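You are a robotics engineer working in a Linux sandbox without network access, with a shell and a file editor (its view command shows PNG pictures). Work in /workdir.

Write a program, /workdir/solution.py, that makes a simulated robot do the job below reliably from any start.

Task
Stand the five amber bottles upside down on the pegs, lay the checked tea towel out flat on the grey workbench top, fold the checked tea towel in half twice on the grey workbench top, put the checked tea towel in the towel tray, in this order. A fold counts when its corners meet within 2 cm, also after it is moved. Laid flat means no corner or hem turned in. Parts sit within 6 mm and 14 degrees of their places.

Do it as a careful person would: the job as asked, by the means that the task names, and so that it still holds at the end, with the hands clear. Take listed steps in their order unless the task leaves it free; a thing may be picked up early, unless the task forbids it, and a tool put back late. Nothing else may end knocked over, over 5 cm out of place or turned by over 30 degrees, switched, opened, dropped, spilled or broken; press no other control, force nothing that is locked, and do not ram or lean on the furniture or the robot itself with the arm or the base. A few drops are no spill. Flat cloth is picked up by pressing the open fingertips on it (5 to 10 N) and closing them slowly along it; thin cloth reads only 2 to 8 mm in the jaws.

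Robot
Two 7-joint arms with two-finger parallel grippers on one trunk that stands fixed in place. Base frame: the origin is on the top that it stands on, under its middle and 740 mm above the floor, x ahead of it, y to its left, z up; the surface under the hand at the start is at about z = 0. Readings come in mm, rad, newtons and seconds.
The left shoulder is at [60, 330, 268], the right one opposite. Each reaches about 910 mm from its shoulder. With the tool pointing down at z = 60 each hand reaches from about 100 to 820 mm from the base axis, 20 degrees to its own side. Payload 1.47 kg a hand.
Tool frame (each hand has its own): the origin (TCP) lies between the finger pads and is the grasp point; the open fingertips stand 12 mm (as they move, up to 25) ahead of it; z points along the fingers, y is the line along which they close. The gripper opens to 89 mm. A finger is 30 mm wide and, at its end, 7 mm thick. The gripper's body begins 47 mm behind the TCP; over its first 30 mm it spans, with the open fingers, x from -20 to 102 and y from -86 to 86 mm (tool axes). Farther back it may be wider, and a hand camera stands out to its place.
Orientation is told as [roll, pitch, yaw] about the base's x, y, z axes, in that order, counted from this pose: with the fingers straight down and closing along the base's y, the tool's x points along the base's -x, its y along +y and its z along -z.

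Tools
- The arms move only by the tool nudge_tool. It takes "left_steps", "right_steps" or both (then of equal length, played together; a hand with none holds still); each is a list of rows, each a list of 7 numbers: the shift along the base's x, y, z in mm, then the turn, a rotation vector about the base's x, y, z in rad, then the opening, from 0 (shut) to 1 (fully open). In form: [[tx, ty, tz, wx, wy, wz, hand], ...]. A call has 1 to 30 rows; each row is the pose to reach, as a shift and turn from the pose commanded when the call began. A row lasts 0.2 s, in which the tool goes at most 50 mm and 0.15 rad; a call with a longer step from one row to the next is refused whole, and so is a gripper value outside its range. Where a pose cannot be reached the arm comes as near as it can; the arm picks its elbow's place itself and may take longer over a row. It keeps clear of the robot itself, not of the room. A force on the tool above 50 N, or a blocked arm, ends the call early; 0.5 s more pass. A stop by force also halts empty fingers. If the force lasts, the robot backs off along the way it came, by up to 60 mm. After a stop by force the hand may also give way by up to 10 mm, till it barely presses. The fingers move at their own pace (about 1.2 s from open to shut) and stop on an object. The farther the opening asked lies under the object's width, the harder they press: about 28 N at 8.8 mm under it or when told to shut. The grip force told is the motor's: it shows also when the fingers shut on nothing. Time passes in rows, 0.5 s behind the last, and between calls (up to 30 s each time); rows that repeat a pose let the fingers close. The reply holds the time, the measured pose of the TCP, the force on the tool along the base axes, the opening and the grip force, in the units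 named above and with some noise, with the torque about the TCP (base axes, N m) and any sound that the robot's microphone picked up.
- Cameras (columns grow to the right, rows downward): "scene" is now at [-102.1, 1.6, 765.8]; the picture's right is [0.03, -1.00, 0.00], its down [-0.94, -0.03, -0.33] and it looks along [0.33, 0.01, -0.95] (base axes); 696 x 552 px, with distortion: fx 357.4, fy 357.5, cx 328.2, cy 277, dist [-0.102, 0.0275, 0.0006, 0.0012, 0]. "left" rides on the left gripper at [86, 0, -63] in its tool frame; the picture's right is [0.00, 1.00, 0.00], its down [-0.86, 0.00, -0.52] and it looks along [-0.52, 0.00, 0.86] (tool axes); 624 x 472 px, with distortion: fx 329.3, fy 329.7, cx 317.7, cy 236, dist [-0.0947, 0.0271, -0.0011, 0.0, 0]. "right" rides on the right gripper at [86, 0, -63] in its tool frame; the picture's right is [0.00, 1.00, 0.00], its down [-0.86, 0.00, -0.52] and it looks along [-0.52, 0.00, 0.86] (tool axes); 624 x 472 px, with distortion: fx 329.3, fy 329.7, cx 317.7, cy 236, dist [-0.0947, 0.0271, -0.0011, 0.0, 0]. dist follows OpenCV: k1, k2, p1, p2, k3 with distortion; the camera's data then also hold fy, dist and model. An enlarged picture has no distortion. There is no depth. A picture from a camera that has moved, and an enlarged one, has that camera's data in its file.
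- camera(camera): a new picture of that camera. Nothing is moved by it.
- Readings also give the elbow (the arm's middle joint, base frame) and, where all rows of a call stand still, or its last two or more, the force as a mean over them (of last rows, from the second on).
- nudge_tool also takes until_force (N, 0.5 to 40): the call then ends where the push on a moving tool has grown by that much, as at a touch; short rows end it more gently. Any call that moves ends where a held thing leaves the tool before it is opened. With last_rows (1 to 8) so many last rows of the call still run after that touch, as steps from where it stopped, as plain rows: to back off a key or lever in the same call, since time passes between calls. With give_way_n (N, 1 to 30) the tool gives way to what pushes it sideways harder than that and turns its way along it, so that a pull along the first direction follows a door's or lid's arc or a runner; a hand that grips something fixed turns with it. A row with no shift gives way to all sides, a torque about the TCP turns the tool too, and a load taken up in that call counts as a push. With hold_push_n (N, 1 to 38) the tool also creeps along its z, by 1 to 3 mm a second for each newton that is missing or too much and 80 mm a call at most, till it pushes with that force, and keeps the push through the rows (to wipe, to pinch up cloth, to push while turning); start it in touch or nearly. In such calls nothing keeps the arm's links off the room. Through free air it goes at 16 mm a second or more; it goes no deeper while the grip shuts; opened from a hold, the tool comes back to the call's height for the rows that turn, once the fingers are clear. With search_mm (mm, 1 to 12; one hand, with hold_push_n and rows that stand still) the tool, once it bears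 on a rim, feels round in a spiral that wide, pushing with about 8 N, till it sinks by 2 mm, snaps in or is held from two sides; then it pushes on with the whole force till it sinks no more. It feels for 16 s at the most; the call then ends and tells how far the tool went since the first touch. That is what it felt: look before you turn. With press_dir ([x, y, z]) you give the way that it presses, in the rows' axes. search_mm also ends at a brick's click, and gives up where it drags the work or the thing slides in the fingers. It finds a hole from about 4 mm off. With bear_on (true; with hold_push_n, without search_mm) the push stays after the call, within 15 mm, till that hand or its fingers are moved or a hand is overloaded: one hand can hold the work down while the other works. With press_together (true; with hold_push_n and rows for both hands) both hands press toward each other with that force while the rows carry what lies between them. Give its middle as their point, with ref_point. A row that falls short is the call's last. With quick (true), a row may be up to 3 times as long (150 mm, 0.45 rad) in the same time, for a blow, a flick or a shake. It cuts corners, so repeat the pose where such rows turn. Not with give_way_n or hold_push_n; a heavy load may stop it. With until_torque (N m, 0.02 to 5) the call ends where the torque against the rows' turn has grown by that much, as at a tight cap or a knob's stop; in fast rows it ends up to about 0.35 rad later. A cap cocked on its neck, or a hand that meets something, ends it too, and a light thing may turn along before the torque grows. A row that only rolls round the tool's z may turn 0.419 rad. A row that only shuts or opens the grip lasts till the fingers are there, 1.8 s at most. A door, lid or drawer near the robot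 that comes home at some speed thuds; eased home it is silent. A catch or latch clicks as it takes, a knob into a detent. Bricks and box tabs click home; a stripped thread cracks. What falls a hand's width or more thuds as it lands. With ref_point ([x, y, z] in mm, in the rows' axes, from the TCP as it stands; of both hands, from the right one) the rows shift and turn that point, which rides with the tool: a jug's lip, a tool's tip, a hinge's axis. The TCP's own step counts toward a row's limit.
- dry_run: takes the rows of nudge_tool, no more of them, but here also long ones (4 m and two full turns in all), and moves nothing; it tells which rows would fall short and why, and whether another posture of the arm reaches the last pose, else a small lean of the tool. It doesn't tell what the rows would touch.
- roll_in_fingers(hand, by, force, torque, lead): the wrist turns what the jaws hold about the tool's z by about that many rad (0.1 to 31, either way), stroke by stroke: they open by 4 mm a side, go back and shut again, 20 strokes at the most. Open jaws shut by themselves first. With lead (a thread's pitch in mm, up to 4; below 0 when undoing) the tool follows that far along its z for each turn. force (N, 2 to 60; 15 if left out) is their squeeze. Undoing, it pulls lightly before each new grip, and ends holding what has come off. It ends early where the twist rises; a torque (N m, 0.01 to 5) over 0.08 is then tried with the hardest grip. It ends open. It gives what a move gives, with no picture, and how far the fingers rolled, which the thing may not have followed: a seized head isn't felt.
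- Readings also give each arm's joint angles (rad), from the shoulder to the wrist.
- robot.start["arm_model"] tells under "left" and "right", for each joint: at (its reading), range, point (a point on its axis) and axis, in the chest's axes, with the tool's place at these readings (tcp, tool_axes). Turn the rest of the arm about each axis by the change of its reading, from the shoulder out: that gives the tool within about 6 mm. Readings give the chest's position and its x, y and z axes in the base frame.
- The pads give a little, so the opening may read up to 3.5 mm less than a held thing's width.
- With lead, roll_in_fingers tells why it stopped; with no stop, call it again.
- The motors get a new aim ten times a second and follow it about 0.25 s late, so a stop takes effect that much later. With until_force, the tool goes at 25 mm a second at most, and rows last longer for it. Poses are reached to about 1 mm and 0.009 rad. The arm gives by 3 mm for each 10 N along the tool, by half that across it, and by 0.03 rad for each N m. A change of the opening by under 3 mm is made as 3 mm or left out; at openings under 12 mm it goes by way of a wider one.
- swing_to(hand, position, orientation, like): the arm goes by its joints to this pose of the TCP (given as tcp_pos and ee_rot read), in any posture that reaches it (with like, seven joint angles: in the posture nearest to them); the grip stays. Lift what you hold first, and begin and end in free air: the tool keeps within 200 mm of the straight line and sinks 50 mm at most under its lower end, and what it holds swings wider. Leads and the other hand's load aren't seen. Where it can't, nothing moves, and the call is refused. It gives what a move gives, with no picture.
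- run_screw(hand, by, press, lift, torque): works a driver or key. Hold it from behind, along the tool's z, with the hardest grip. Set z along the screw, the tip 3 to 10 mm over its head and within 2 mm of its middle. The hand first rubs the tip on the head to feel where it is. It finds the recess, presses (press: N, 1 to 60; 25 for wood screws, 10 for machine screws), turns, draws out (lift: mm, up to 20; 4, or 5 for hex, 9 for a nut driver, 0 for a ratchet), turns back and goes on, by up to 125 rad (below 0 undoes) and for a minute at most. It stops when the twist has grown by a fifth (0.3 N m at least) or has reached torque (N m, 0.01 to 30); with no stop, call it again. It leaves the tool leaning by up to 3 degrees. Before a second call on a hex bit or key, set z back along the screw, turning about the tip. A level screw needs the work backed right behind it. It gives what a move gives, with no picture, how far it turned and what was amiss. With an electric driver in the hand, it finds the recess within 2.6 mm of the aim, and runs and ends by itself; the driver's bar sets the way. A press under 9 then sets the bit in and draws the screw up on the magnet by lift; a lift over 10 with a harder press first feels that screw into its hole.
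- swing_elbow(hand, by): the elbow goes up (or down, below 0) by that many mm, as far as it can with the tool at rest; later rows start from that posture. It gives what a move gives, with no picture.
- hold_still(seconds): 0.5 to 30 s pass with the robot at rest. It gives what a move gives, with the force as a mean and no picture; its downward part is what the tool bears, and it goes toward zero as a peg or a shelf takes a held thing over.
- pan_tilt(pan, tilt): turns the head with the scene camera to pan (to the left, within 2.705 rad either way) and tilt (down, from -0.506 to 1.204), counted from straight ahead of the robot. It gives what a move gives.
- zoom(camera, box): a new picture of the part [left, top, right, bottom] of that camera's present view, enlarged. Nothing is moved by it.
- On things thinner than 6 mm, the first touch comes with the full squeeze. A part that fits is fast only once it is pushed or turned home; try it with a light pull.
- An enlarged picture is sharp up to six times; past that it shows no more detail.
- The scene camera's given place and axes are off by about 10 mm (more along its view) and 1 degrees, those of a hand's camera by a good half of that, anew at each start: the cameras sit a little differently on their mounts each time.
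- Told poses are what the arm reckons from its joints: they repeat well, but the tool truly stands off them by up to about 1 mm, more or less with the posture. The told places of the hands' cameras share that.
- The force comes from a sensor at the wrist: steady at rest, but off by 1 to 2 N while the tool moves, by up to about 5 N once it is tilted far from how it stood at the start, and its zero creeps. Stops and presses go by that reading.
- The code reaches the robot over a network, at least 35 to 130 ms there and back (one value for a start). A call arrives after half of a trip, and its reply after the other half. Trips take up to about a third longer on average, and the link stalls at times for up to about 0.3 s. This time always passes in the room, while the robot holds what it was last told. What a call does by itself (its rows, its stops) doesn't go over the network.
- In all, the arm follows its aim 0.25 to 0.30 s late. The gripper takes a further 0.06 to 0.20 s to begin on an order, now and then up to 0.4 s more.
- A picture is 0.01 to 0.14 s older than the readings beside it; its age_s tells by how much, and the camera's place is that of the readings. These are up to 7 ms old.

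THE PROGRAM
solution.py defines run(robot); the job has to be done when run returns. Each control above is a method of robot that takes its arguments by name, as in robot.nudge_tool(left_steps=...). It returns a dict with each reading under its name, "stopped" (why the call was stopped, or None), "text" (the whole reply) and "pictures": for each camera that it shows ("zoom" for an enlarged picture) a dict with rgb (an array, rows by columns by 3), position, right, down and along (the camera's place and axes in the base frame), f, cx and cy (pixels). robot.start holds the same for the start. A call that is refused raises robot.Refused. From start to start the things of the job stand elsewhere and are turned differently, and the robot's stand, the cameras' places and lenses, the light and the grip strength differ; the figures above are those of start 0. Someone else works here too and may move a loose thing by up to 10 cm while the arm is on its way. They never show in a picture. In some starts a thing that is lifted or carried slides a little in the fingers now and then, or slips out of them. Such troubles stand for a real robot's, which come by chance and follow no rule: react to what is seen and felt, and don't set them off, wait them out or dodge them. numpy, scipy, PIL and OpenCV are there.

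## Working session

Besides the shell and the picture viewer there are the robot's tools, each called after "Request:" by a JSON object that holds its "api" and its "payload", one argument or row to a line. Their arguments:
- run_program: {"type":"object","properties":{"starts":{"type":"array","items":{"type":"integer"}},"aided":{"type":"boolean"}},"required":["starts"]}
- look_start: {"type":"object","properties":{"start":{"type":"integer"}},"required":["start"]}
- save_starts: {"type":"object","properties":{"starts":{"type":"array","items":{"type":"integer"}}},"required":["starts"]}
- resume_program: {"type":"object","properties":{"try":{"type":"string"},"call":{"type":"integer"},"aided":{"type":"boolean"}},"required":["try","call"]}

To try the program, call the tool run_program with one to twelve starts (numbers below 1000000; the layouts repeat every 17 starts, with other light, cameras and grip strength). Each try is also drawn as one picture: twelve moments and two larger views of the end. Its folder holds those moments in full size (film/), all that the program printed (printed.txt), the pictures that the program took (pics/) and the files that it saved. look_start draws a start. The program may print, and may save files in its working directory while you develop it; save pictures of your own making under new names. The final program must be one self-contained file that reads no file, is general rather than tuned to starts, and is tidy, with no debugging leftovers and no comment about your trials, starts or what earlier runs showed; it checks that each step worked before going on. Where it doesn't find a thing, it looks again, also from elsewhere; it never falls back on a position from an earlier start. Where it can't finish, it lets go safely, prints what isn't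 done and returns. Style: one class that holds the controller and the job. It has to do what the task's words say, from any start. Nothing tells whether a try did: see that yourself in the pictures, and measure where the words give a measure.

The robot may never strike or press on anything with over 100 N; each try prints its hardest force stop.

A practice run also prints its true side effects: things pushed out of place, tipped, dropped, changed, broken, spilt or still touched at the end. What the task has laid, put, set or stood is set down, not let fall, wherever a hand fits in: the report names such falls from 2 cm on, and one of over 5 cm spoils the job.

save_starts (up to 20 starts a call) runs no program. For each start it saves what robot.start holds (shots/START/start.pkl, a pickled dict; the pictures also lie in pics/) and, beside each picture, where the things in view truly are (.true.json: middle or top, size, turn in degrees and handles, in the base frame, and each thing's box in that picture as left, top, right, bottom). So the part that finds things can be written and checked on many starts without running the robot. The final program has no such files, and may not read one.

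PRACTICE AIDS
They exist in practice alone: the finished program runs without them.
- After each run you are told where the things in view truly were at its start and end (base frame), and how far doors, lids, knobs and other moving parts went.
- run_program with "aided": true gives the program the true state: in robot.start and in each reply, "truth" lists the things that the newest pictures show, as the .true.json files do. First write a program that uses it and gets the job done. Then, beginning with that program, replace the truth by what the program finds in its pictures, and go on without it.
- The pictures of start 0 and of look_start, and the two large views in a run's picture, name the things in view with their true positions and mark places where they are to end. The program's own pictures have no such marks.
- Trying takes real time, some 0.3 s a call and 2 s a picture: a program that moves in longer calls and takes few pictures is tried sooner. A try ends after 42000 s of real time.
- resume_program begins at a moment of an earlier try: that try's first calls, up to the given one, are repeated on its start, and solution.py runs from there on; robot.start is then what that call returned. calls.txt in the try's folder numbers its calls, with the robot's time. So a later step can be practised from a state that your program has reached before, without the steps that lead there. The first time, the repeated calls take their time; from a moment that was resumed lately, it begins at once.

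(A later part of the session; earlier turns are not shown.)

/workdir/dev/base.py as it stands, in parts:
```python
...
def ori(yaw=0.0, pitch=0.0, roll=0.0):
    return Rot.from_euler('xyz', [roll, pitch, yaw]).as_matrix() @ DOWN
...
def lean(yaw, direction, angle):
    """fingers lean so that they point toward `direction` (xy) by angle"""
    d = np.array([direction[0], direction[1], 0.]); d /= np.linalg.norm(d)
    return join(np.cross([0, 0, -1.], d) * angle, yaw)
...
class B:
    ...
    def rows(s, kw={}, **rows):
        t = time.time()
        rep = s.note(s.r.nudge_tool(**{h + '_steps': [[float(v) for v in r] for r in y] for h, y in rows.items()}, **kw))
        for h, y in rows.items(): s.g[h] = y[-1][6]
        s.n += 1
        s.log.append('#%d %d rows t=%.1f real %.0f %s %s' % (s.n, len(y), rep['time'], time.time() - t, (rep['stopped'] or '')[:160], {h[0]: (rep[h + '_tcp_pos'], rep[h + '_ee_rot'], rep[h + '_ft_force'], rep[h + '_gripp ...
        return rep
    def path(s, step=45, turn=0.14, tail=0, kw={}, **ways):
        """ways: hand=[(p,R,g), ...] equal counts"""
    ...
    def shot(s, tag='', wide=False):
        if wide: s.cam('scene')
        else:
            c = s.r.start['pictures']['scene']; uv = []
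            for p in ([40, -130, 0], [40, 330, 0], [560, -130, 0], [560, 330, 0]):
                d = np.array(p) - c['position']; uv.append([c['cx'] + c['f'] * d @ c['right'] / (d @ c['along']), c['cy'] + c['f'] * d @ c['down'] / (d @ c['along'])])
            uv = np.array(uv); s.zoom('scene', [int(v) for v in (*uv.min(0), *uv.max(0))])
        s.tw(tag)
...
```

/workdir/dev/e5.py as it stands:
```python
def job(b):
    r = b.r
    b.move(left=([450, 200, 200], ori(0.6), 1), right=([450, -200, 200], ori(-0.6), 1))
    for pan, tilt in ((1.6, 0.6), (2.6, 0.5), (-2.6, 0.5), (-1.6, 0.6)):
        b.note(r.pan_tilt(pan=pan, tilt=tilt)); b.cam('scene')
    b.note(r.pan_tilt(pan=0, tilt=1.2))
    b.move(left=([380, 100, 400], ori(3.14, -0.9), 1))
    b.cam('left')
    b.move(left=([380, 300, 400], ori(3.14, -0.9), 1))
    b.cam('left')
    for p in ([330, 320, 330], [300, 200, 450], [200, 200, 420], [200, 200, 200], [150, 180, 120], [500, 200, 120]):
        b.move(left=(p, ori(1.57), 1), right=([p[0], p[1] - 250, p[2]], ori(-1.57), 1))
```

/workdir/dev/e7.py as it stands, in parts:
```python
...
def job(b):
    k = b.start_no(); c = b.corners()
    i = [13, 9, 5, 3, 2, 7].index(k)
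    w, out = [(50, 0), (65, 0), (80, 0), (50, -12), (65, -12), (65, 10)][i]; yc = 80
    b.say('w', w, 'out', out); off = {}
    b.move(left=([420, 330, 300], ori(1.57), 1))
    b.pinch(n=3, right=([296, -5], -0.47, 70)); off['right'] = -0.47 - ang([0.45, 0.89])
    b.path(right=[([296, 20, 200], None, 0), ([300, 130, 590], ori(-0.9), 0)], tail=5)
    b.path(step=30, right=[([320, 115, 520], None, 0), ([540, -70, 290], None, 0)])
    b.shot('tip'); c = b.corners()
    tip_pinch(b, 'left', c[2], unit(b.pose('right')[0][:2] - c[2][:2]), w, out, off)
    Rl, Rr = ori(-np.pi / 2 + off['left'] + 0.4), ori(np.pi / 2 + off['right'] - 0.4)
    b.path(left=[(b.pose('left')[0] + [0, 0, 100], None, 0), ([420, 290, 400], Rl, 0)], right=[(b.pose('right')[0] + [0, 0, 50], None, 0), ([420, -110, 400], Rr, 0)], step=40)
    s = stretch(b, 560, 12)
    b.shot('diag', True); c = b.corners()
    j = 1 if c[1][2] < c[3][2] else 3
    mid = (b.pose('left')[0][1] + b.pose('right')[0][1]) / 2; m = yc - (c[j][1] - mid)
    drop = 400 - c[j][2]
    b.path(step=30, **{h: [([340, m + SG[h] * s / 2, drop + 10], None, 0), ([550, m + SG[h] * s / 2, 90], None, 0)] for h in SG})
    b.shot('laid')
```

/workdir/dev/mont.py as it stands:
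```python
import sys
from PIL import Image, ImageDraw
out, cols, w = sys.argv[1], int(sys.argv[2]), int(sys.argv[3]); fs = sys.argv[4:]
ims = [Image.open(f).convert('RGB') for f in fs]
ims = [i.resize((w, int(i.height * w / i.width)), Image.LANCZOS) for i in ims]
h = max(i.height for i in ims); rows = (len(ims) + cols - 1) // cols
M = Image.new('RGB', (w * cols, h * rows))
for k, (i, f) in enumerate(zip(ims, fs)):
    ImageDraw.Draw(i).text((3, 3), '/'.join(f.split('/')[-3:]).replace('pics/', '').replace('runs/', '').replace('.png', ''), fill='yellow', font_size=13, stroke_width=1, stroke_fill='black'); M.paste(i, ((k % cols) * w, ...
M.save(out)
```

Request:
{"api": "run_program", "payload": {
  "starts": [13,9,5,3,2,7],
  "aided": true
}}

```text
start 13: the program ran to its end; ended at 28 s after 15 calls; force stops 0; side effects: tea towel is still touched; picture: runs/008_start13/film.png
truly, at the start (base frame, mm): draining rack middle [227.0, -244.0, 52.0], turned -95.0 degrees; amber bottle middle [378.0, -404.0, 27.0], turned 82.0 degrees; amber bottle middle [386.0, -350.0, 27.0], turned 82.0 degrees; amber bottle middle [393.0, -298.0, 27.0], turned 82.0 degrees; amber bottle middle [401.0, -247.0, 27.0], turned 82.0 degrees; amber bottle middle [407.0, -198.0, 27.0], turned 82.0 degrees; checked tea towel middle [261.0, 110.0, 19.0], its own corners [[270.0, -32.0, 1.0], [325.0, 89.0, 2.0], [210.0, 199.0, 1.0], [190.0, 66.0, 1.0]], 27% lying open; grey workbench top top [123.0, 28.0, 0.0], turned 90.0 degrees; towel tray top [345.0, 426.0, 4.0], turned 91.0 degrees; rinsing board middle [320.0, -289.0, 8.0], turned 82.0 degrees; towel tray middle [345.0, 426.0, 13.0], turned 91.0 degrees
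truly, at the end (base frame, mm): draining rack middle [227.0, -244.0, 52.0], turned -95.0 degrees; amber bottle middle [378.0, -404.0, 27.0], turned 82.0 degrees; amber bottle middle [386.0, -350.0, 27.0], turned 82.0 degrees; amber bottle middle [393.0, -298.0, 27.0], turned 82.0 degrees; amber bottle middle [401.0, -247.0, 27.0], turned 82.0 degrees; amber bottle middle [407.0, -198.0, 27.0], turned 82.0 degrees; checked tea towel middle [391.0, -51.0, 17.0], its own corners [[547.0, -102.0, 71.0], [326.0, -74.0, 1.0], [327.0, 79.0, 1.0], [298.0, -72.0, 17.0]], 26% lying open; grey workbench top top [123.0, 28.0, 0.0], turned 90.0 degrees; towel tray top [345.0, 426.0, 4.0], turned 91.0 degrees; towel tray middle [345.0, 426.0, 13.0], turned 91.0 degrees; rinsing board middle [320.0, -289.0, 8.0], turned 82.0 degrees
w 50 out 0
#6 t=13 tip ([[296, 107, 494], [347, 109, 96], [328, 134, 1], [242, 128, 219]], 0.09, 510.0, '') w 88.7 2.5
#10 t=20 pinched left ([[296, 107, 495], [359, 61, 97], [329, 82, 1], [181, 121, 232]], 0.09, 510.0, '') w 0.0 2.5
span 465 [-0.1, -0.6, 0.0] [0.0, 0.0, -0.5]
#13 t=22 diag ([[295, 106, 496], [359, 67, 99], [331, 81, 1], [180, 111, 235]], 0.09, 511.0, '') w 0.0 2.5
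#15 t=28 laid ([[547, -102, 71], [326, -74, 1], [327, 79, 1], [298, -72, 17]], 0.26, 86.0, '') w 0.0 2.5

start 9: the program ran to its end; ended at 34 s after 15 calls; force stops 0; side effects: tea towel is still touched; picture: runs/008_start9/film.png
truly, at the start (base frame, mm): draining rack middle [281.0, -339.0, 52.0], turned 104.0 degrees; amber bottle middle [456.0, -404.0, 27.0], turned 94.0 degrees; amber bottle middle [452.0, -349.0, 27.0], turned 94.0 degrees; amber bottle middle [448.0, -297.0, 27.0], turned 94.0 degrees; amber bottle middle [444.0, -245.0, 27.0], turned 94.0 degrees; amber bottle middle [441.0, -196.0, 27.0], turned 94.0 degrees; checked tea towel middle [261.0, 110.0, 19.0], its own corners [[270.0, -32.0, 1.0], [325.0, 89.0, 2.0], [210.0, 199.0, 1.0], [190.0, 66.0, 1.0]], 27% lying open; grey workbench top top [123.0, 28.0, 0.0], turned 90.0 degrees; towel tray top [347.0, 418.0, 4.0], turned 92.0 degrees; rinsing board middle [374.0, -304.0, 8.0], turned 94.0 degrees
truly, at the end (base frame, mm): draining rack middle [281.0, -339.0, 52.0], turned 104.0 degrees; amber bottle middle [456.0, -404.0, 27.0], turned 94.0 degrees; amber bottle middle [452.0, -349.0, 27.0], turned 94.0 degrees; amber bottle middle [448.0, -297.0, 27.0], turned 94.0 degrees; amber bottle middle [444.0, -245.0, 27.0], turned 94.0 degrees; amber bottle middle [441.0, -196.0, 27.0], turned 94.0 degrees; checked tea towel middle [389.0, -27.0, 14.0], its own corners [[548.0, -80.0, 75.0], [325.0, -105.0, 1.0], [231.0, 109.0, 17.0], [318.0, -86.0, 3.0]], 34% lying open; grey workbench top top [123.0, 28.0, 0.0], turned 90.0 degrees; towel tray top [347.0, 418.0, 4.0], turned 92.0 degrees; towel tray middle [347.0, 418.0, 13.0], turned 92.0 degrees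; rinsing board middle [374.0, -304.0, 8.0], turned 94.0 degrees
w 65 out 0
#6 t=19 tip ([[297, 110, 496], [345, 113, 99], [310, 144, 1], [247, 136, 221]], 0.09, 511.0, '') w 88.9 2.4
#10 t=26 pinched left ([[297, 109, 496], [283, 48, 100], [220, 87, 1], [177, 93, 238]], 0.08, 511.0, '') w 43.0 2.4
span 463 [0.0, -0.2, 0.0] [-0.2, -0.2, -0.2]
#13 t=28 diag ([[297, 108, 498], [293, 46, 100], [223, 83, 1], [180, 89, 239]], 0.08, 513.0, '') w 0.0 2.4
#15 t=34 laid ([[548, -80, 75], [325, -105, 1], [231, 109, 17], [318, -86, 3]], 0.34, 90.0, '') w 0.0 2.4

start 5: the program ran to its end; ended at 33 s after 15 calls; force stops 0; side effects: tea towel is still touched; picture: runs/008_start5/film.png
truly, at the start (base frame, mm): draining rack middle [228.0, -278.0, 52.0], turned 76.0 degrees; amber bottle middle [409.0, -381.0, 27.0], turned 88.0 degrees; amber bottle middle [411.0, -326.0, 27.0], turned 88.0 degrees; amber bottle middle [413.0, -274.0, 27.0], turned 88.0 degrees; amber bottle middle [414.0, -222.0, 27.0], turned 88.0 degrees; amber bottle middle [416.0, -173.0, 27.0], turned 88.0 degrees; checked tea towel middle [261.0, 110.0, 19.0], its own corners [[270.0, -32.0, 1.0], [325.0, 89.0, 2.0], [210.0, 199.0, 1.0], [190.0, 66.0, 1.0]], 27% lying open; grey workbench top top [123.0, 28.0, 0.0], turned 90.0 degrees; towel tray top [348.0, 367.0, 4.0], turned 87.0 degrees; rinsing board middle [339.0, -273.0, 8.0], turned 88.0 degrees; towel tray middle [348.0, 367.0, 13.0], turned 87.0 degrees
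truly, at the end (base frame, mm): draining rack middle [228.0, -278.0, 52.0], turned 76.0 degrees; amber bottle middle [413.0, -274.0, 27.0], turned 88.0 degrees; amber bottle middle [414.0, -222.0, 27.0], turned 88.0 degrees; amber bottle middle [416.0, -173.0, 27.0], turned 88.0 degrees; checked tea towel middle [391.0, -8.0, 17.0], its own corners [[549.0, -71.0, 69.0], [338.0, -6.0, 1.0], [306.0, 44.0, 1.0], [308.0, -53.0, 1.0]], 27% lying open; grey workbench top top [123.0, 28.0, 0.0], turned 90.0 degrees; towel tray top [348.0, 367.0, 4.0], turned 87.0 degrees; towel tray middle [348.0, 367.0, 13.0], turned 87.0 degrees; rinsing board middle [339.0, -273.0, 8.0], turned 88.0 degrees
w 80 out 0
#6 t=18 tip ([[299, 107, 492], [329, 71, 89], [329, 130, 1], [250, 117, 227]], 0.09, 509.0, '') w 88.8 2.8
#10 t=25 pinched left ([[298, 107, 492], [300, 31, 93], [306, 39, 1], [161, 132, 249]], 0.09, 509.0, '') w 26.5 2.8
span 462 [0.0, 0.0, -0.3] [-0.3, -0.1, -0.6]
#13 t=28 diag ([[299, 105, 494], [295, 31, 95], [306, 39, 1], [159, 117, 252]], 0.09, 510.0, '') w 0.0 2.8
#15 t=33 laid ([[549, -71, 69], [338, -6, 1], [306, 44, 1], [308, -53, 1]], 0.27, 85.0, '') w 0.0 2.8

start 3: the program ran to its end; ended at 34 s after 15 calls; force stops 0; side effects: tea towel is still touched; picture: runs/008_start3/film.png
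truly, at the start (base frame, mm): draining rack middle [264.0, -240.0, 52.0], turned 164.0 degrees; amber bottle middle [453.0, -377.0, 27.0], turned 87.0 degrees; amber bottle middle [456.0, -322.0, 27.0], turned 87.0 degrees; amber bottle middle [459.0, -270.0, 27.0], turned 87.0 degrees; amber bottle middle [462.0, -218.0, 27.0], turned 87.0 degrees; amber bottle middle [465.0, -169.0, 27.0], turned 87.0 degrees; checked tea towel middle [261.0, 110.0, 19.0], its own corners [[270.0, -32.0, 1.0], [325.0, 89.0, 2.0], [210.0, 199.0, 1.0], [190.0, 66.0, 1.0]], 27% lying open; grey workbench top top [123.0, 28.0, 0.0], turned 90.0 degrees; towel tray top [324.0, 399.0, 4.0], turned 91.0 degrees; rinsing board middle [385.0, -267.0, 8.0], turned 87.0 degrees; towel tray middle [324.0, 399.0, 13.0], turned 91.0 degrees
truly, at the end (base frame, mm): draining rack middle [264.0, -240.0, 52.0], turned 164.0 degrees; amber bottle middle [453.0, -377.0, 27.0], turned 87.0 degrees; amber bottle middle [456.0, -322.0, 27.0], turned 87.0 degrees; amber bottle middle [459.0, -270.0, 27.0], turned 87.0 degrees; amber bottle middle [462.0, -218.0, 27.0], turned 87.0 degrees; amber bottle middle [465.0, -169.0, 27.0], turned 87.0 degrees; checked tea towel middle [363.0, -63.0, 19.0], its own corners [[548.0, -155.0, 74.0], [389.0, -63.0, 1.0], [235.0, 121.0, 1.0], [284.0, -147.0, 10.0]], 31% lying open; grey workbench top top [123.0, 28.0, 0.0], turned 90.0 degrees; towel tray top [324.0, 399.0, 4.0], turned 91.0 degrees; rinsing board middle [385.0, -267.0, 8.0], turned 87.0 degrees; towel tray middle [324.0, 399.0, 13.0], turned 91.0 degrees
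w 50 out -12
#6 t=18 tip ([[296, 110, 497], [354, 107, 95], [307, 144, 1], [244, 130, 223]], 0.09, 512.0, '') w 88.9 2.9
#10 t=27 pinched left ([[296, 110, 497], [320, 92, 90], [236, 121, 1], [171, 111, 239]], 0.09, 512.0, '') w 0.0 2.9
span 466 [0.1, -0.1, 0.2] [-0.3, -0.4, -0.2]
#13 t=29 diag ([[295, 108, 500], [327, 117, 120], [235, 121, 1], [174, 117, 239]], 0.09, 515.0, '') w 0.0 2.9
#15 t=34 laid ([[548, -155, 73], [389, -63, 1], [235, 121, 1], [284, -147, 10]], 0.31, 88.0, '') w 0.0 2.9

start 2: the program ran to its end; ended at 30 s after 15 calls; force stops 0; side effects: tea towel is still touched; picture: runs/008_start2/film.png
truly, at the start (base frame, mm): draining rack middle [308.0, -229.0, 52.0], turned -98.0 degrees; amber bottle middle [415.0, -406.0, 27.0], turned 82.0 degrees; amber bottle middle [423.0, -351.0, 27.0], turned 82.0 degrees; amber bottle middle [431.0, -300.0, 27.0], turned 82.0 degrees; amber bottle middle [438.0, -248.0, 27.0], turned 82.0 degrees; amber bottle middle [445.0, -200.0, 27.0], turned 82.0 degrees; checked tea towel middle [261.0, 110.0, 19.0], its own corners [[270.0, -32.0, 1.0], [325.0, 89.0, 2.0], [211.0, 198.0, 1.0], [190.0, 63.0, 1.0]], 27% lying open; grey workbench top top [123.0, 28.0, 0.0], turned 90.0 degrees; towel tray top [348.0, 373.0, 4.0], turned 94.0 degrees; rinsing board middle [357.0, -290.0, 8.0], turned 82.0 degrees; towel tray middle [348.0, 373.0, 13.0], turned 94.0 degrees
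truly, at the end (base frame, mm): draining rack middle [308.0, -229.0, 52.0], turned -98.0 degrees; amber bottle middle [415.0, -406.0, 27.0], turned 82.0 degrees; amber bottle middle [423.0, -351.0, 27.0], turned 82.0 degrees; amber bottle middle [431.0, -300.0, 27.0], turned 82.0 degrees; amber bottle middle [438.0, -248.0, 27.0], turned 82.0 degrees; amber bottle middle [445.0, -200.0, 27.0], turned 82.0 degrees; checked tea towel middle [369.0, -78.0, 24.0], its own corners [[549.0, -182.0, 65.0], [326.0, -92.0, 1.0], [246.0, 102.0, 23.0], [379.0, -6.0, 16.0]], 31% lying open; grey workbench top top [123.0, 28.0, 0.0], turned 90.0 degrees; towel tray top [348.0, 373.0, 4.0], turned 94.0 degrees; rinsing board middle [357.0, -290.0, 8.0], turned 82.0 degrees; towel tray middle [348.0, 373.0, 13.0], turned 94.0 degrees
w 65 out -12
#6 t=14 tip ([[299, 106, 487], [361, 56, 98], [297, 147, 1], [252, 135, 224]], 0.08, 508.0, '') w 88.8 2.7
#10 t=21 pinched left ([[299, 106, 487], [356, 136, 98], [249, 58, 1], [166, 127, 243]], 0.11, 508.0, '') w 21.6 2.7
span 462 [0.1, 0.0, 0.1] [0.0, 0.1, -0.4]
#13 t=24 diag ([[299, 105, 488], [359, 141, 100], [248, 60, 1], [168, 121, 244]], 0.1, 509.0, '') w 0.0 2.7
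#15 t=30 laid ([[549, -182, 65], [326, -92, 1], [246, 102, 23], [379, -6, 15]], 0.31, 85.0, '') w 0.0 2.7

start 7: the program ran to its end; ended at 32 s after 15 calls; force stops 0; side effects: tea towel is still touched; picture: runs/008_start7/film.png
truly, at the start (base frame, mm): draining rack middle [299.0, -253.0, 52.0], turned 112.0 degrees; amber bottle middle [445.0, -392.0, 27.0], turned 96.0 degrees; amber bottle middle [440.0, -337.0, 27.0], turned 96.0 degrees; amber bottle middle [435.0, -285.0, 27.0], turned 96.0 degrees; amber bottle middle [430.0, -233.0, 27.0], turned 96.0 degrees; amber bottle middle [425.0, -185.0, 27.0], turned 96.0 degrees; checked tea towel middle [261.0, 110.0, 19.0], its own corners [[270.0, -32.0, 1.0], [325.0, 89.0, 2.0], [210.0, 199.0, 1.0], [190.0, 66.0, 1.0]], 27% lying open; grey workbench top top [123.0, 28.0, 0.0], turned 90.0 degrees; towel tray top [360.0, 373.0, 4.0], turned 87.0 degrees; rinsing board middle [361.0, -294.0, 8.0], turned 96.0 degrees; towel tray middle [360.0, 373.0, 13.0], turned 87.0 degrees
truly, at the end (base frame, mm): draining rack middle [299.0, -253.0, 52.0], turned 112.0 degrees; amber bottle middle [445.0, -392.0, 27.0], turned 96.0 degrees; amber bottle middle [440.0, -337.0, 27.0], turned 96.0 degrees; amber bottle middle [435.0, -285.0, 27.0], turned 96.0 degrees; amber bottle middle [430.0, -233.0, 27.0], turned 96.0 degrees; amber bottle middle [425.0, -185.0, 27.0], turned 96.0 degrees; checked tea towel middle [394.0, -41.0, 18.0], its own corners [[547.0, -101.0, 74.0], [382.0, -23.0, 3.0], [340.0, 87.0, 1.0], [286.0, -40.0, 15.0]], 28% lying open; grey workbench top top [123.0, 28.0, 0.0], turned 90.0 degrees; towel tray top [360.0, 373.0, 4.0], turned 87.0 degrees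; towel tray middle [360.0, 373.0, 13.0], turned 87.0 degrees; rinsing board middle [361.0, -294.0, 8.0], turned 96.0 degrees
w 65 out 10
#6 t=18 tip ([[296, 109, 495], [338, 102, 93], [328, 137, 1], [245, 128, 220]], 0.09, 510.0, '') w 88.8 2.8
#10 t=24 pinched left ([[296, 109, 495], [361, 67, 95], [343, 87, 1], [217, 81, 227]], 0.09, 510.0, '') w 43.2 2.8
span 463 [0.1, 0.2, -0.1] [-0.2, -0.1, -0.6]
#13 t=26 diag ([[296, 107, 496], [361, 71, 97], [343, 87, 1], [231, 87, 227]], 0.09, 511.0, '') w 0.0 2.8
#15 t=32 laid ([[547, -101, 74], [382, -23, 3], [340, 87, 1], [286, -40, 15]], 0.28, 88.0, '') w 0.0 2.8
```

```bash
cd /workdir; python3 dev/mont.py /tmp/a.png 8 250 $(for d in $(ls -d runs/008*); do ls $d/pics/*.png | grep -v 000_; done); grep -H "stopped" runs/008*/log.txt | grep -v "as was asked" | cut -c1-200
```

```text
runs/008_start2/log.txt:#9 7 rows t=21.2 real 52 stopped in row 6 (left hand): the held thing left the tool; the commanded pose is now the measured one {'l': ([300.5, 102.0, 24.7], [0.003, 0.002, 0.07
runs/008_start5/log.txt:#9 7 rows t=25.1 real 51 stopped in row 6 (left hand): the held thing left the tool; the commanded pose is now the measured one {'l': ([297.6, 104.4, 25.2], [0.0, 0.0, 2.241], 
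runs/008_start7/log.txt:#9 7 rows t=23.9 real 36 stopped in row 5 (left hand): the held thing left the tool; the commanded pose is now the measured one {'l': ([312.9, 120.5, 23.3], [0.0, -0.002, 2.365
runs/008_start9/log.txt:#9 7 rows t=26.2 real 35 stopped in row 5 (left hand): the held thing left the tool; the commanded pose is now the measured one {'l': ([302.7, 112.9, 23.9], [0.002, 0.004, -0.2
```

View /tmp/a.png

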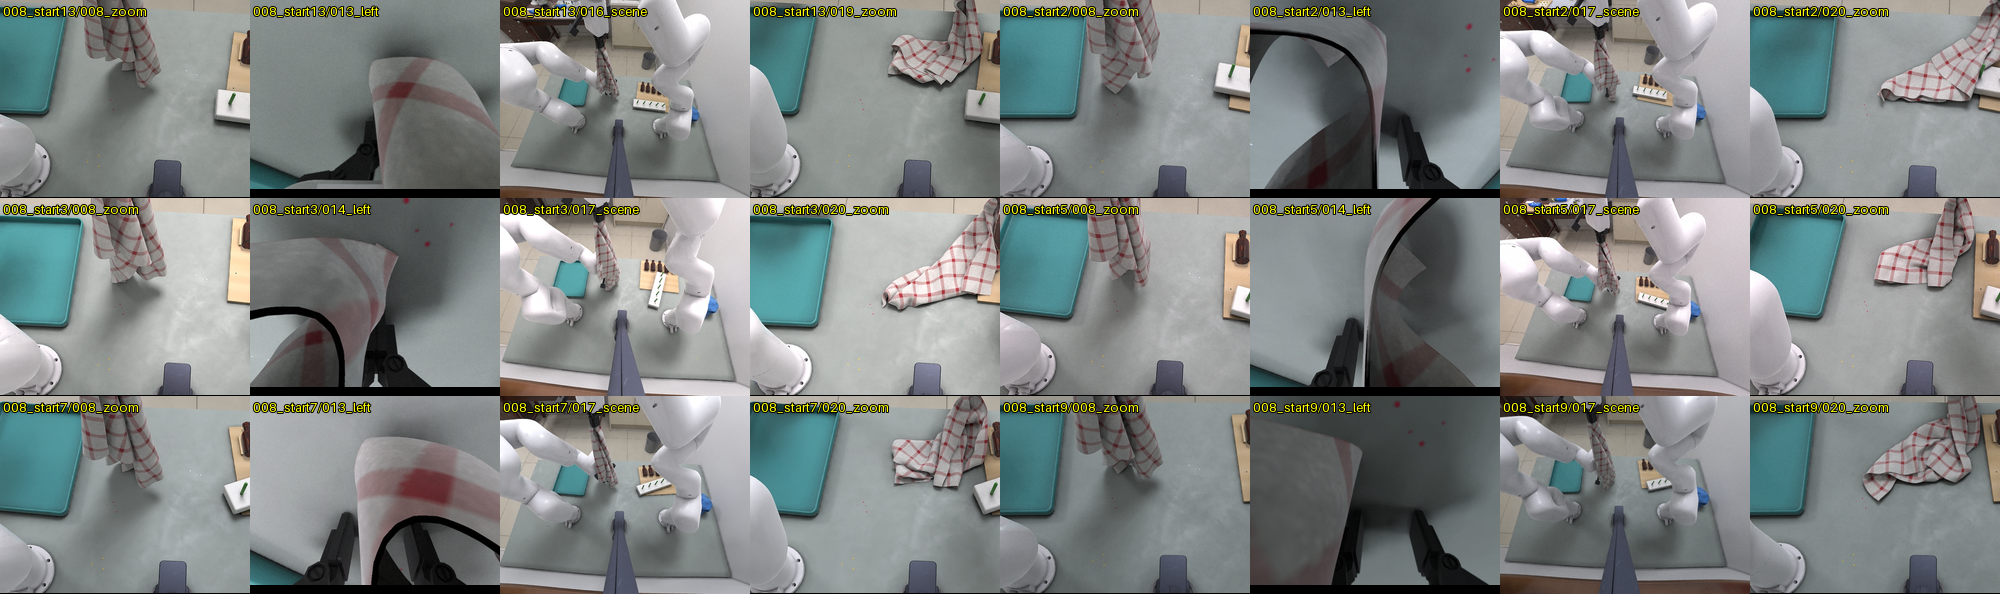

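```bash
cd /workdir; cut -c1-330 runs/008_start9/log.txt | sed -n '2,8p'
```

```text
#1 12 rows t=3.0 real 10  {'l': ([420.5, 330.8, 299.8], [-0.003, 0.005, 1.572], [-0.1, -0.1, 0.0], 88.9, [-6.0, 373.0, 555.2], [0.375, -0.431, -0.314, 2.231, -0.129, 1.321, -1.449])}
#2 12 rows t=6.0 real 17  {'r': ([296.0, -4.4, 27.5], [-0.003, 0.0, -0.468], [-0.4, 0.2, 0.1], 70.0, [66.0, -205.9, 539.0], [1.85, 0.291, -0.857, 2.478, 0.454, 0.517, -2.063])}
#3 7 rows t=14.3 real 143  {'r': ([297.4, -3.3, 27.6], [0.007, 0.003, -0.473], [-0.4, 0.9, 6.8], 2.8, [68.1, -207.0, 539.1], [1.831, 0.288, -0.84, 2.48, 0.459, 0.506, -2.065])}
#4 19 rows t=17.7 real 56  {'r': ([298.0, 107.5, 510.9], [-0.004, -0.004, -0.81], [0.6, -0.3, -0.8], 2.4, [137.9, -159.0, 499.1], [1.363, 0.557, -0.887, 0.476, 0.536, 2.22, -1.429])}
#5 14 rows t=18.7 real 15  {'r': ([299.1, 107.6, 511.6], [-0.004, 0.0, -0.81], [-0.4, 0.0, -0.4], 2.4, [150.0, -156.1, 491.8], [1.297, 0.59, -0.855, 0.391, 0.571, 2.255, -1.414])}
#6 t=19 tip ([[297, 110, 496], [345, 113, 99], [310, 144, 1], [247, 136, 221]], 0.09, 511.0, '') w 88.9 2.4
#7 14 rows t=21.9 real 51  {'l': ([323.3, 155.4, 219.6], [0.007, -0.009, 0.075], [0.2, -0.2, 0.0], 64.8, [-2.9, 416.9, 546.0], [0.838, -0.541, -0.218, 2.553, -0.136, 1.121, -2.358])}
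```

```bash
cd /workdir && cat > dev/kin.py <<'EOF'
import numpy as np, pickle
from scipy.spatial.transform import Rotation as Rot
class Arm:
    def __init__(s, m, chest):
        s.at = np.array(m['at']); s.lim = np.array(m['range']); s.pt = np.array(m['point']) + chest; s.ax = np.array(m['axis'])
        s.ax /= np.linalg.norm(s.ax, axis=1)[:, None]
        s.tcp = np.array(m['tcp']) + chest; s.R = Rot.from_matrix(np.array(m['tool_axes']).T).as_matrix()
    def fk(s, q):
        R = np.eye(3); t = np.zeros(3); P = []; A = []
        for p, a, d in zip(s.pt, s.ax, q - s.at):
            P.append(R @ p + t); A.append(R @ a)
            K = np.array([[0, -a[2], a[1]], [a[2], 0, -a[0]], [-a[1], a[0], 0]]); M = np.eye(3) + np.sin(d) * K + (1 - np.cos(d)) * K @ K
            t = R @ (p - M @ p) + t; R = R @ M
        return R @ s.tcp + t, R @ s.R, np.array(P), np.array(A)
    def ik(s, q, p, R, W=np.ones(7)):
        q = np.array(q, float)
        for i in range(60):
            t, M, P, A = s.fk(q)
            e = np.r_[(p - t) / 300, Rot.from_matrix(R @ M.T).as_rotvec()]
            if np.abs(e).max() < 1e-3: break
            J = np.vstack([np.cross(A, t - P).T / 300, A.T]) * W
            free = np.ones(7)
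            for _ in range(2):
                Jf = J * free
                d = W * free * (Jf.T @ np.linalg.solve(Jf @ Jf.T + 1e-3 * np.eye(6), e))
                hit = ((q + d < s.lim[:, 0] + .02) & (d < 0)) | ((q + d > s.lim[:, 1] - .02) & (d > 0))
                if not hit.any(): break
                free[hit] = 0
            q = np.clip(q + d * min(1, 0.1 / np.abs(d).max()), s.lim[:, 0], s.lim[:, 1])
        return q, np.linalg.norm(e[:3]) * 300, np.linalg.norm(e[3:])
def seg_dist(a, b, c, d):
    t = np.linspace(0, 1, 9)[:, None]
    return np.linalg.norm((a + (b - a) * t)[:, None] - (c + (d - c) * t)[None], axis=2).min()
def caps(arm, q):
    t, R, P, A = arm.fk(q); z = R[:, 2]; x = R[:, 0]; y = R[:, 1]
    return [('fing', t + 15 * z, t - 40 * z, 30), ('link', t - 55 * z - 45 * y, t - 55 * z + 45 * y, 25), ('body', t - 85 * z, t - 240 * z, 52), ('cam', t + 86 * x - 63 * z, t + 40 * x - 130 * z, 22), ('wrist', t - 247 * z, P[5], 60), ('fore', P[5], P[3], 60), ('upper', P[3], P[1], 60), ('base', P[1] * [1, 1, 0], P[1], 60)]
class Mock:
    """kinematics only"""
    class Refused(Exception): pass
    def __init__(s, k, verbose=True):
        s.start = pickle.load(open(f'/workdir/shots/{k}/start.pkl', 'rb')); s.v = verbose
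        import json; s.truth = json.load(open(f'/workdir/shots/{k}/pics/000_scene.true.json'))['things']; s.start['truth'] = s.truth
        s.arm = {h: Arm(s.start['arm_model'][h], np.array(s.start['chest position'])) for h in ('left', 'right')}
        s.q = {h: np.array(s.start[h + '_joint angles']) for h in s.arm}; s.w = {h: 88.8 for h in s.arm}; s.t = 0; s.n = 0
    def rep(s, **k):
        r = dict(stopped=None, text='', time=s.t, pictures={}, truth=s.truth)
        for h in s.arm:
            t, R, P, A = s.arm[h].fk(s.q[h])
            r.update({h + '_tcp_pos': t.round(1).tolist(), h + '_ee_rot': Rot.from_matrix(R @ np.diag([-1., 1, -1])).as_euler('xyz').round(3).tolist(), h + '_ft_force': [0, 0, 0], h + '_gripper_width': s.w[h], h + '_elbow': P[3].round().tolist(), h + '_joint angles': s.q[h].round(3).tolist()})
        r.update(k); return r
    def nudge_tool(s, left_steps=None, right_steps=None, **kw):
        s.n += 1; rows = {h: r for h, r in (('left', left_steps), ('right', right_steps)) if r}; org = {h: s.arm[h].fk(s.q[h])[:2] for h in rows}
        notes = {}; gap = (1e9,); eb = 1e9
        for i in range(len(next(iter(rows.values())))):
            for h in rows:
                r = np.array(rows[h][i]); pr = np.array(rows[h][i - 1]) if i else np.zeros(7)
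                if np.linalg.norm(r[:3] - pr[:3]) > (150 if kw.get('quick') else 50) or (Rot.from_rotvec(r[3:6]) * Rot.from_rotvec(pr[3:6]).inv()).magnitude() > 0.15: notes['STEP'] = i
                q0 = s.q[h]; s.q[h], ep, er = s.arm[h].ik(s.q[h], org[h][0] + r[:3], Rot.from_rotvec(r[3:6]).as_matrix() @ org[h][1]); s.w[h] = max(3, r[6] * 88.8)
                if ep > 2 or er > .02: notes.setdefault('SHORT ' + h, (i, round(ep), round(er, 2)))
                if np.abs(s.q[h] - q0).max() > 0.45: notes.setdefault('FAST ' + h, i)
                if (np.minimum(s.q[h] - s.arm[h].lim[:, 0], s.arm[h].lim[:, 1] - s.q[h]) < 0.05).any(): notes.setdefault('LIMIT ' + h, (i, int(np.argmin(np.minimum(s.q[h] - s.arm[h].lim[:, 0], s.arm[h].lim[:, 1] - s.q[h]))) + 1))
                eb = min(eb, s.arm[h].fk(s.q[h])[2][3][0])
            gap = min(gap, min((round(seg_dist(a[1], a[2], b[1], b[2]) - a[3] - b[3]), a[0], b[0]) for a in caps(s.arm['left'], s.q['left']) for b in caps(s.arm['right'], s.q['right'])))
            s.t += 0.2
        s.t += 0.6; r = s.rep()
        if gap[0] < 25: notes['GAP'] = gap
        if eb < -85: notes['ELBOW'] = round(eb)
        if s.v or notes: print(s.n, notes, {h[0]: (np.round(r[h + '_tcp_pos']).astype(int).tolist(), np.round(r[h + '_elbow']).astype(int).tolist(), np.round(r[h + '_joint angles'], 2).tolist()) for h in rows})
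        return r
    def camera(s, camera): s.n += 1; return s.rep(pictures={camera: s.start['pictures'][camera]})
    def zoom(s, camera, box): s.n += 1; return s.rep(pictures={'zoom': s.start['pictures'][camera]})
    def hold_still(s, seconds): s.n += 1; return s.rep()
    def pan_tilt(s, **k): s.n += 1; return s.rep()
EOF
cat > dev/mock.py <<'EOF'
import sys, os; sys.path.insert(0, '/workdir/dev'); from kin import *
g = {}; exec(open(sys.argv[1]).read(), g); os.chdir('/tmp')
for k in sys.argv[3:]: g['run'](Mock(int(k), sys.argv[2] == 'v'))
EOF
cat dev/base.py dev/e5.py > /tmp/t.py; python3 dev/mock.py /tmp/t.py v 13
```

```text
1 {} {'l': ([450, 200, 200], [69, 341, 565], [0.6, -0.17, -0.27, 2.3, -0.05, 1.0, -2.18]), 'r': ([450, -200, 200], [92, -400, 555], [1.39, -0.31, -1.01, 2.29, -0.3, 1.04, -1.98])}
11 {} {'l': ([380, 100, 400], [213, 247, 509], [0.6, 0.46, -0.34, 1.08, 0.53, 2.47, 0.49])}
13 {} {'l': ([380, 300, 400], [183, 301, 537], [0.4, 0.27, -0.43, 1.33, 0.09, 2.47, -0.03])}
15 {} {'l': ([330, 320, 330], [-75, 437, 511], [0.57, -0.78, -0.34, 2.35, -0.24, 1.54, -1.25]), 'r': ([330, 70, 330], [90, -282, 560], [1.53, 0.02, -0.56, 1.73, 0.01, 1.4, -0.6])}
16 {} {'l': ([300, 200, 450], [-32, 406, 541], [0.65, -0.59, -0.09, 1.92, -0.05, 1.81, -1.01]), 'r': ([300, -50, 450], [83, -385, 560], [1.53, -0.34, -0.5, 1.69, -0.16, 1.75, -0.55])}
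17 {'ELBOW': -92} {'l': ([200, 200, 420], [-92, 447, 496], [0.67, -0.88, 0.03, 2.16, 0.03, 1.86, -0.87]), 'r': ([200, -50, 420], [73, -435, 546], [1.56, -0.53, -0.29, 1.95, -0.15, 1.7, -0.29])}
18 {'ELBOW': -126} {'l': ([200, 200, 200], [-126, 477, 449], [0.68, -1.1, 0.06, 2.89, 0.05, 1.34, -0.88]), 'r': ([200, -50, 200], [74, -444, 543], [1.52, -0.56, -0.38, 2.6, -0.22, 1.08, -0.27])}
19 {'LIMIT left': (2, 4), 'ELBOW': -126} {'l': ([150, 180, 120], [-112, 510, 432], [0.86, -1.16, 0.23, 3.14, 0.23, 1.17, -0.71]), 'r': ([150, -70, 120], [74, -441, 544], [1.54, -0.55, -0.33, 2.86, -0.23, 0.82, -0.16])}
20 {'ELBOW': -105} {'l': ([500, 200, 120], [141, 302, 553], [0.42, 0.11, -0.14, 2.24, 0.02, 0.79, -1.3]), 'r': ([500, -50, 120], [140, -199, 523], [1.26, 0.4, -0.76, 1.98, 0.35, 0.9, -1.25])}
```

```bash
cd /workdir && python3 - <<'EOF'
s=open('dev/e7.py').read()
s=s.replace("([300, 130, 590], ori(-0.9), 0)","([300, 130, 560], lean(-0.9, [0.46, 0.89], 0.8), 0)").replace("([540, -70, 290], None, 0)","([540, -70, 280], lean(-0.9, [0.9, 0.4], 0.2), 0)").replace("[320, 115, 520]","[320, 115, 510]")
s=s.replace("b.shot('laid')","b.shot('laid')").replace("[13, 9, 5, 3, 2, 7]","[13, 9, 5, 3, 2, 7]")
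open('dev/e7.py','w').write(s)
EOF
cat dev/base.py dev/e7.py > solution.py; python3 dev/mock.py solution.py v 9 | grep -v "^#" | cut -c1-220
```

```text
w 65 out 0
1 {} {'l': ([420, 330, 300], [-5, 375, 555], [0.39, -0.43, -0.32, 2.23, -0.14, 1.33, -1.44])}
2 {} {'r': ([296, -5, 27], [63, -205, 538], [1.88, 0.3, -0.88, 2.48, 0.48, 0.52, -2.08])}
3 {} {'r': ([296, -5, 27], [63, -205, 538], [1.88, 0.3, -0.88, 2.48, 0.48, 0.52, -2.08])}
4 {} {'r': ([300, 130, 560], [116, -395, 553], [1.92, -0.42, -0.61, 1.77, -0.44, 0.94, -0.87])}
5 {} {'r': ([540, -70, 280], [168, -359, 544], [2.4, -0.31, -1.75, 1.84, -0.4, 1.07, -1.47])}
7 {'ELBOW': -86} {'l': ([235, 178, 200], [-83, 458, 495], [0.72, -0.88, -0.01, 2.81, -0.01, 1.21, -1.53])}
8 {} {'l': ([235, 179, 28], [25, 362, 562], [0.72, -0.34, -0.02, 3.09, -0.01, 0.39, -1.53])}
9 {} {'l': ([235, 179, 28], [25, 362, 562], [0.72, -0.34, -0.02, 3.09, -0.01, 0.39, -1.53])}
11 {} {'l': ([420, 290, 400], [19, 397, 555], [0.72, -0.42, -0.46, 1.9, -0.18, 1.62, -2.45]), 'r': ([420, -110, 400], [137, -409, 544], [1.92, -0.44, -1.04, 1.71, -0.38, 1.66, -1.86])}
12 {} {'l': ([420, 374, 400], [7, 408, 550], [0.67, -0.46, -0.58, 1.9, -0.24, 1.63, -2.61]), 'r': ([420, -194, 400], [125, -470, 522], [1.74, -0.64, -0.91, 1.81, -0.5, 1.74, -1.9])}
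span 568 [0, 0, 0] [0, 0, 0]
14 {'LIMIT left': (14, 7)} {'l': ([550, 382, 90], [193, 296, 532], [0.47, 0.32, -0.59, 2.13, 0.26, 0.76, -3.03]), 'r': ([550, -174, 90], [249, -435, 473], [2.4, -0.73, -1.95, 1.99, -0.82, 1.01, -1.88])}
```

```bash
cd /workdir; ls; ls dev runs; wc -l dev/*.py
```

```text
dev
pics
runs
shots
solution.py
start0
dev:
base.py
e1.py
e2.py
e3.py
e4.py
e5.py
e6.py
e7.py
kin.py
mock.py
mont.py

runs:
002_start0
003_start2
004_start13
004_start2
005_start13
005_start3
005_start5
005_start9
006_start13
007_start12
007_start13
007_start15
007_start2
007_start3
007_start5
007_start7
007_start9
008_start13
008_start2
008_start3
008_start5
008_start7
008_start9
  119 dev/base.py
   15 dev/e1.py
   13 dev/e2.py
   16 dev/e3.py
   12 dev/e4.py
   12 dev/e5.py
   42 dev/e6.py
   27 dev/e7.py
   73 dev/kin.py
    3 dev/mock.py
   10 dev/mont.py
  342 total
```

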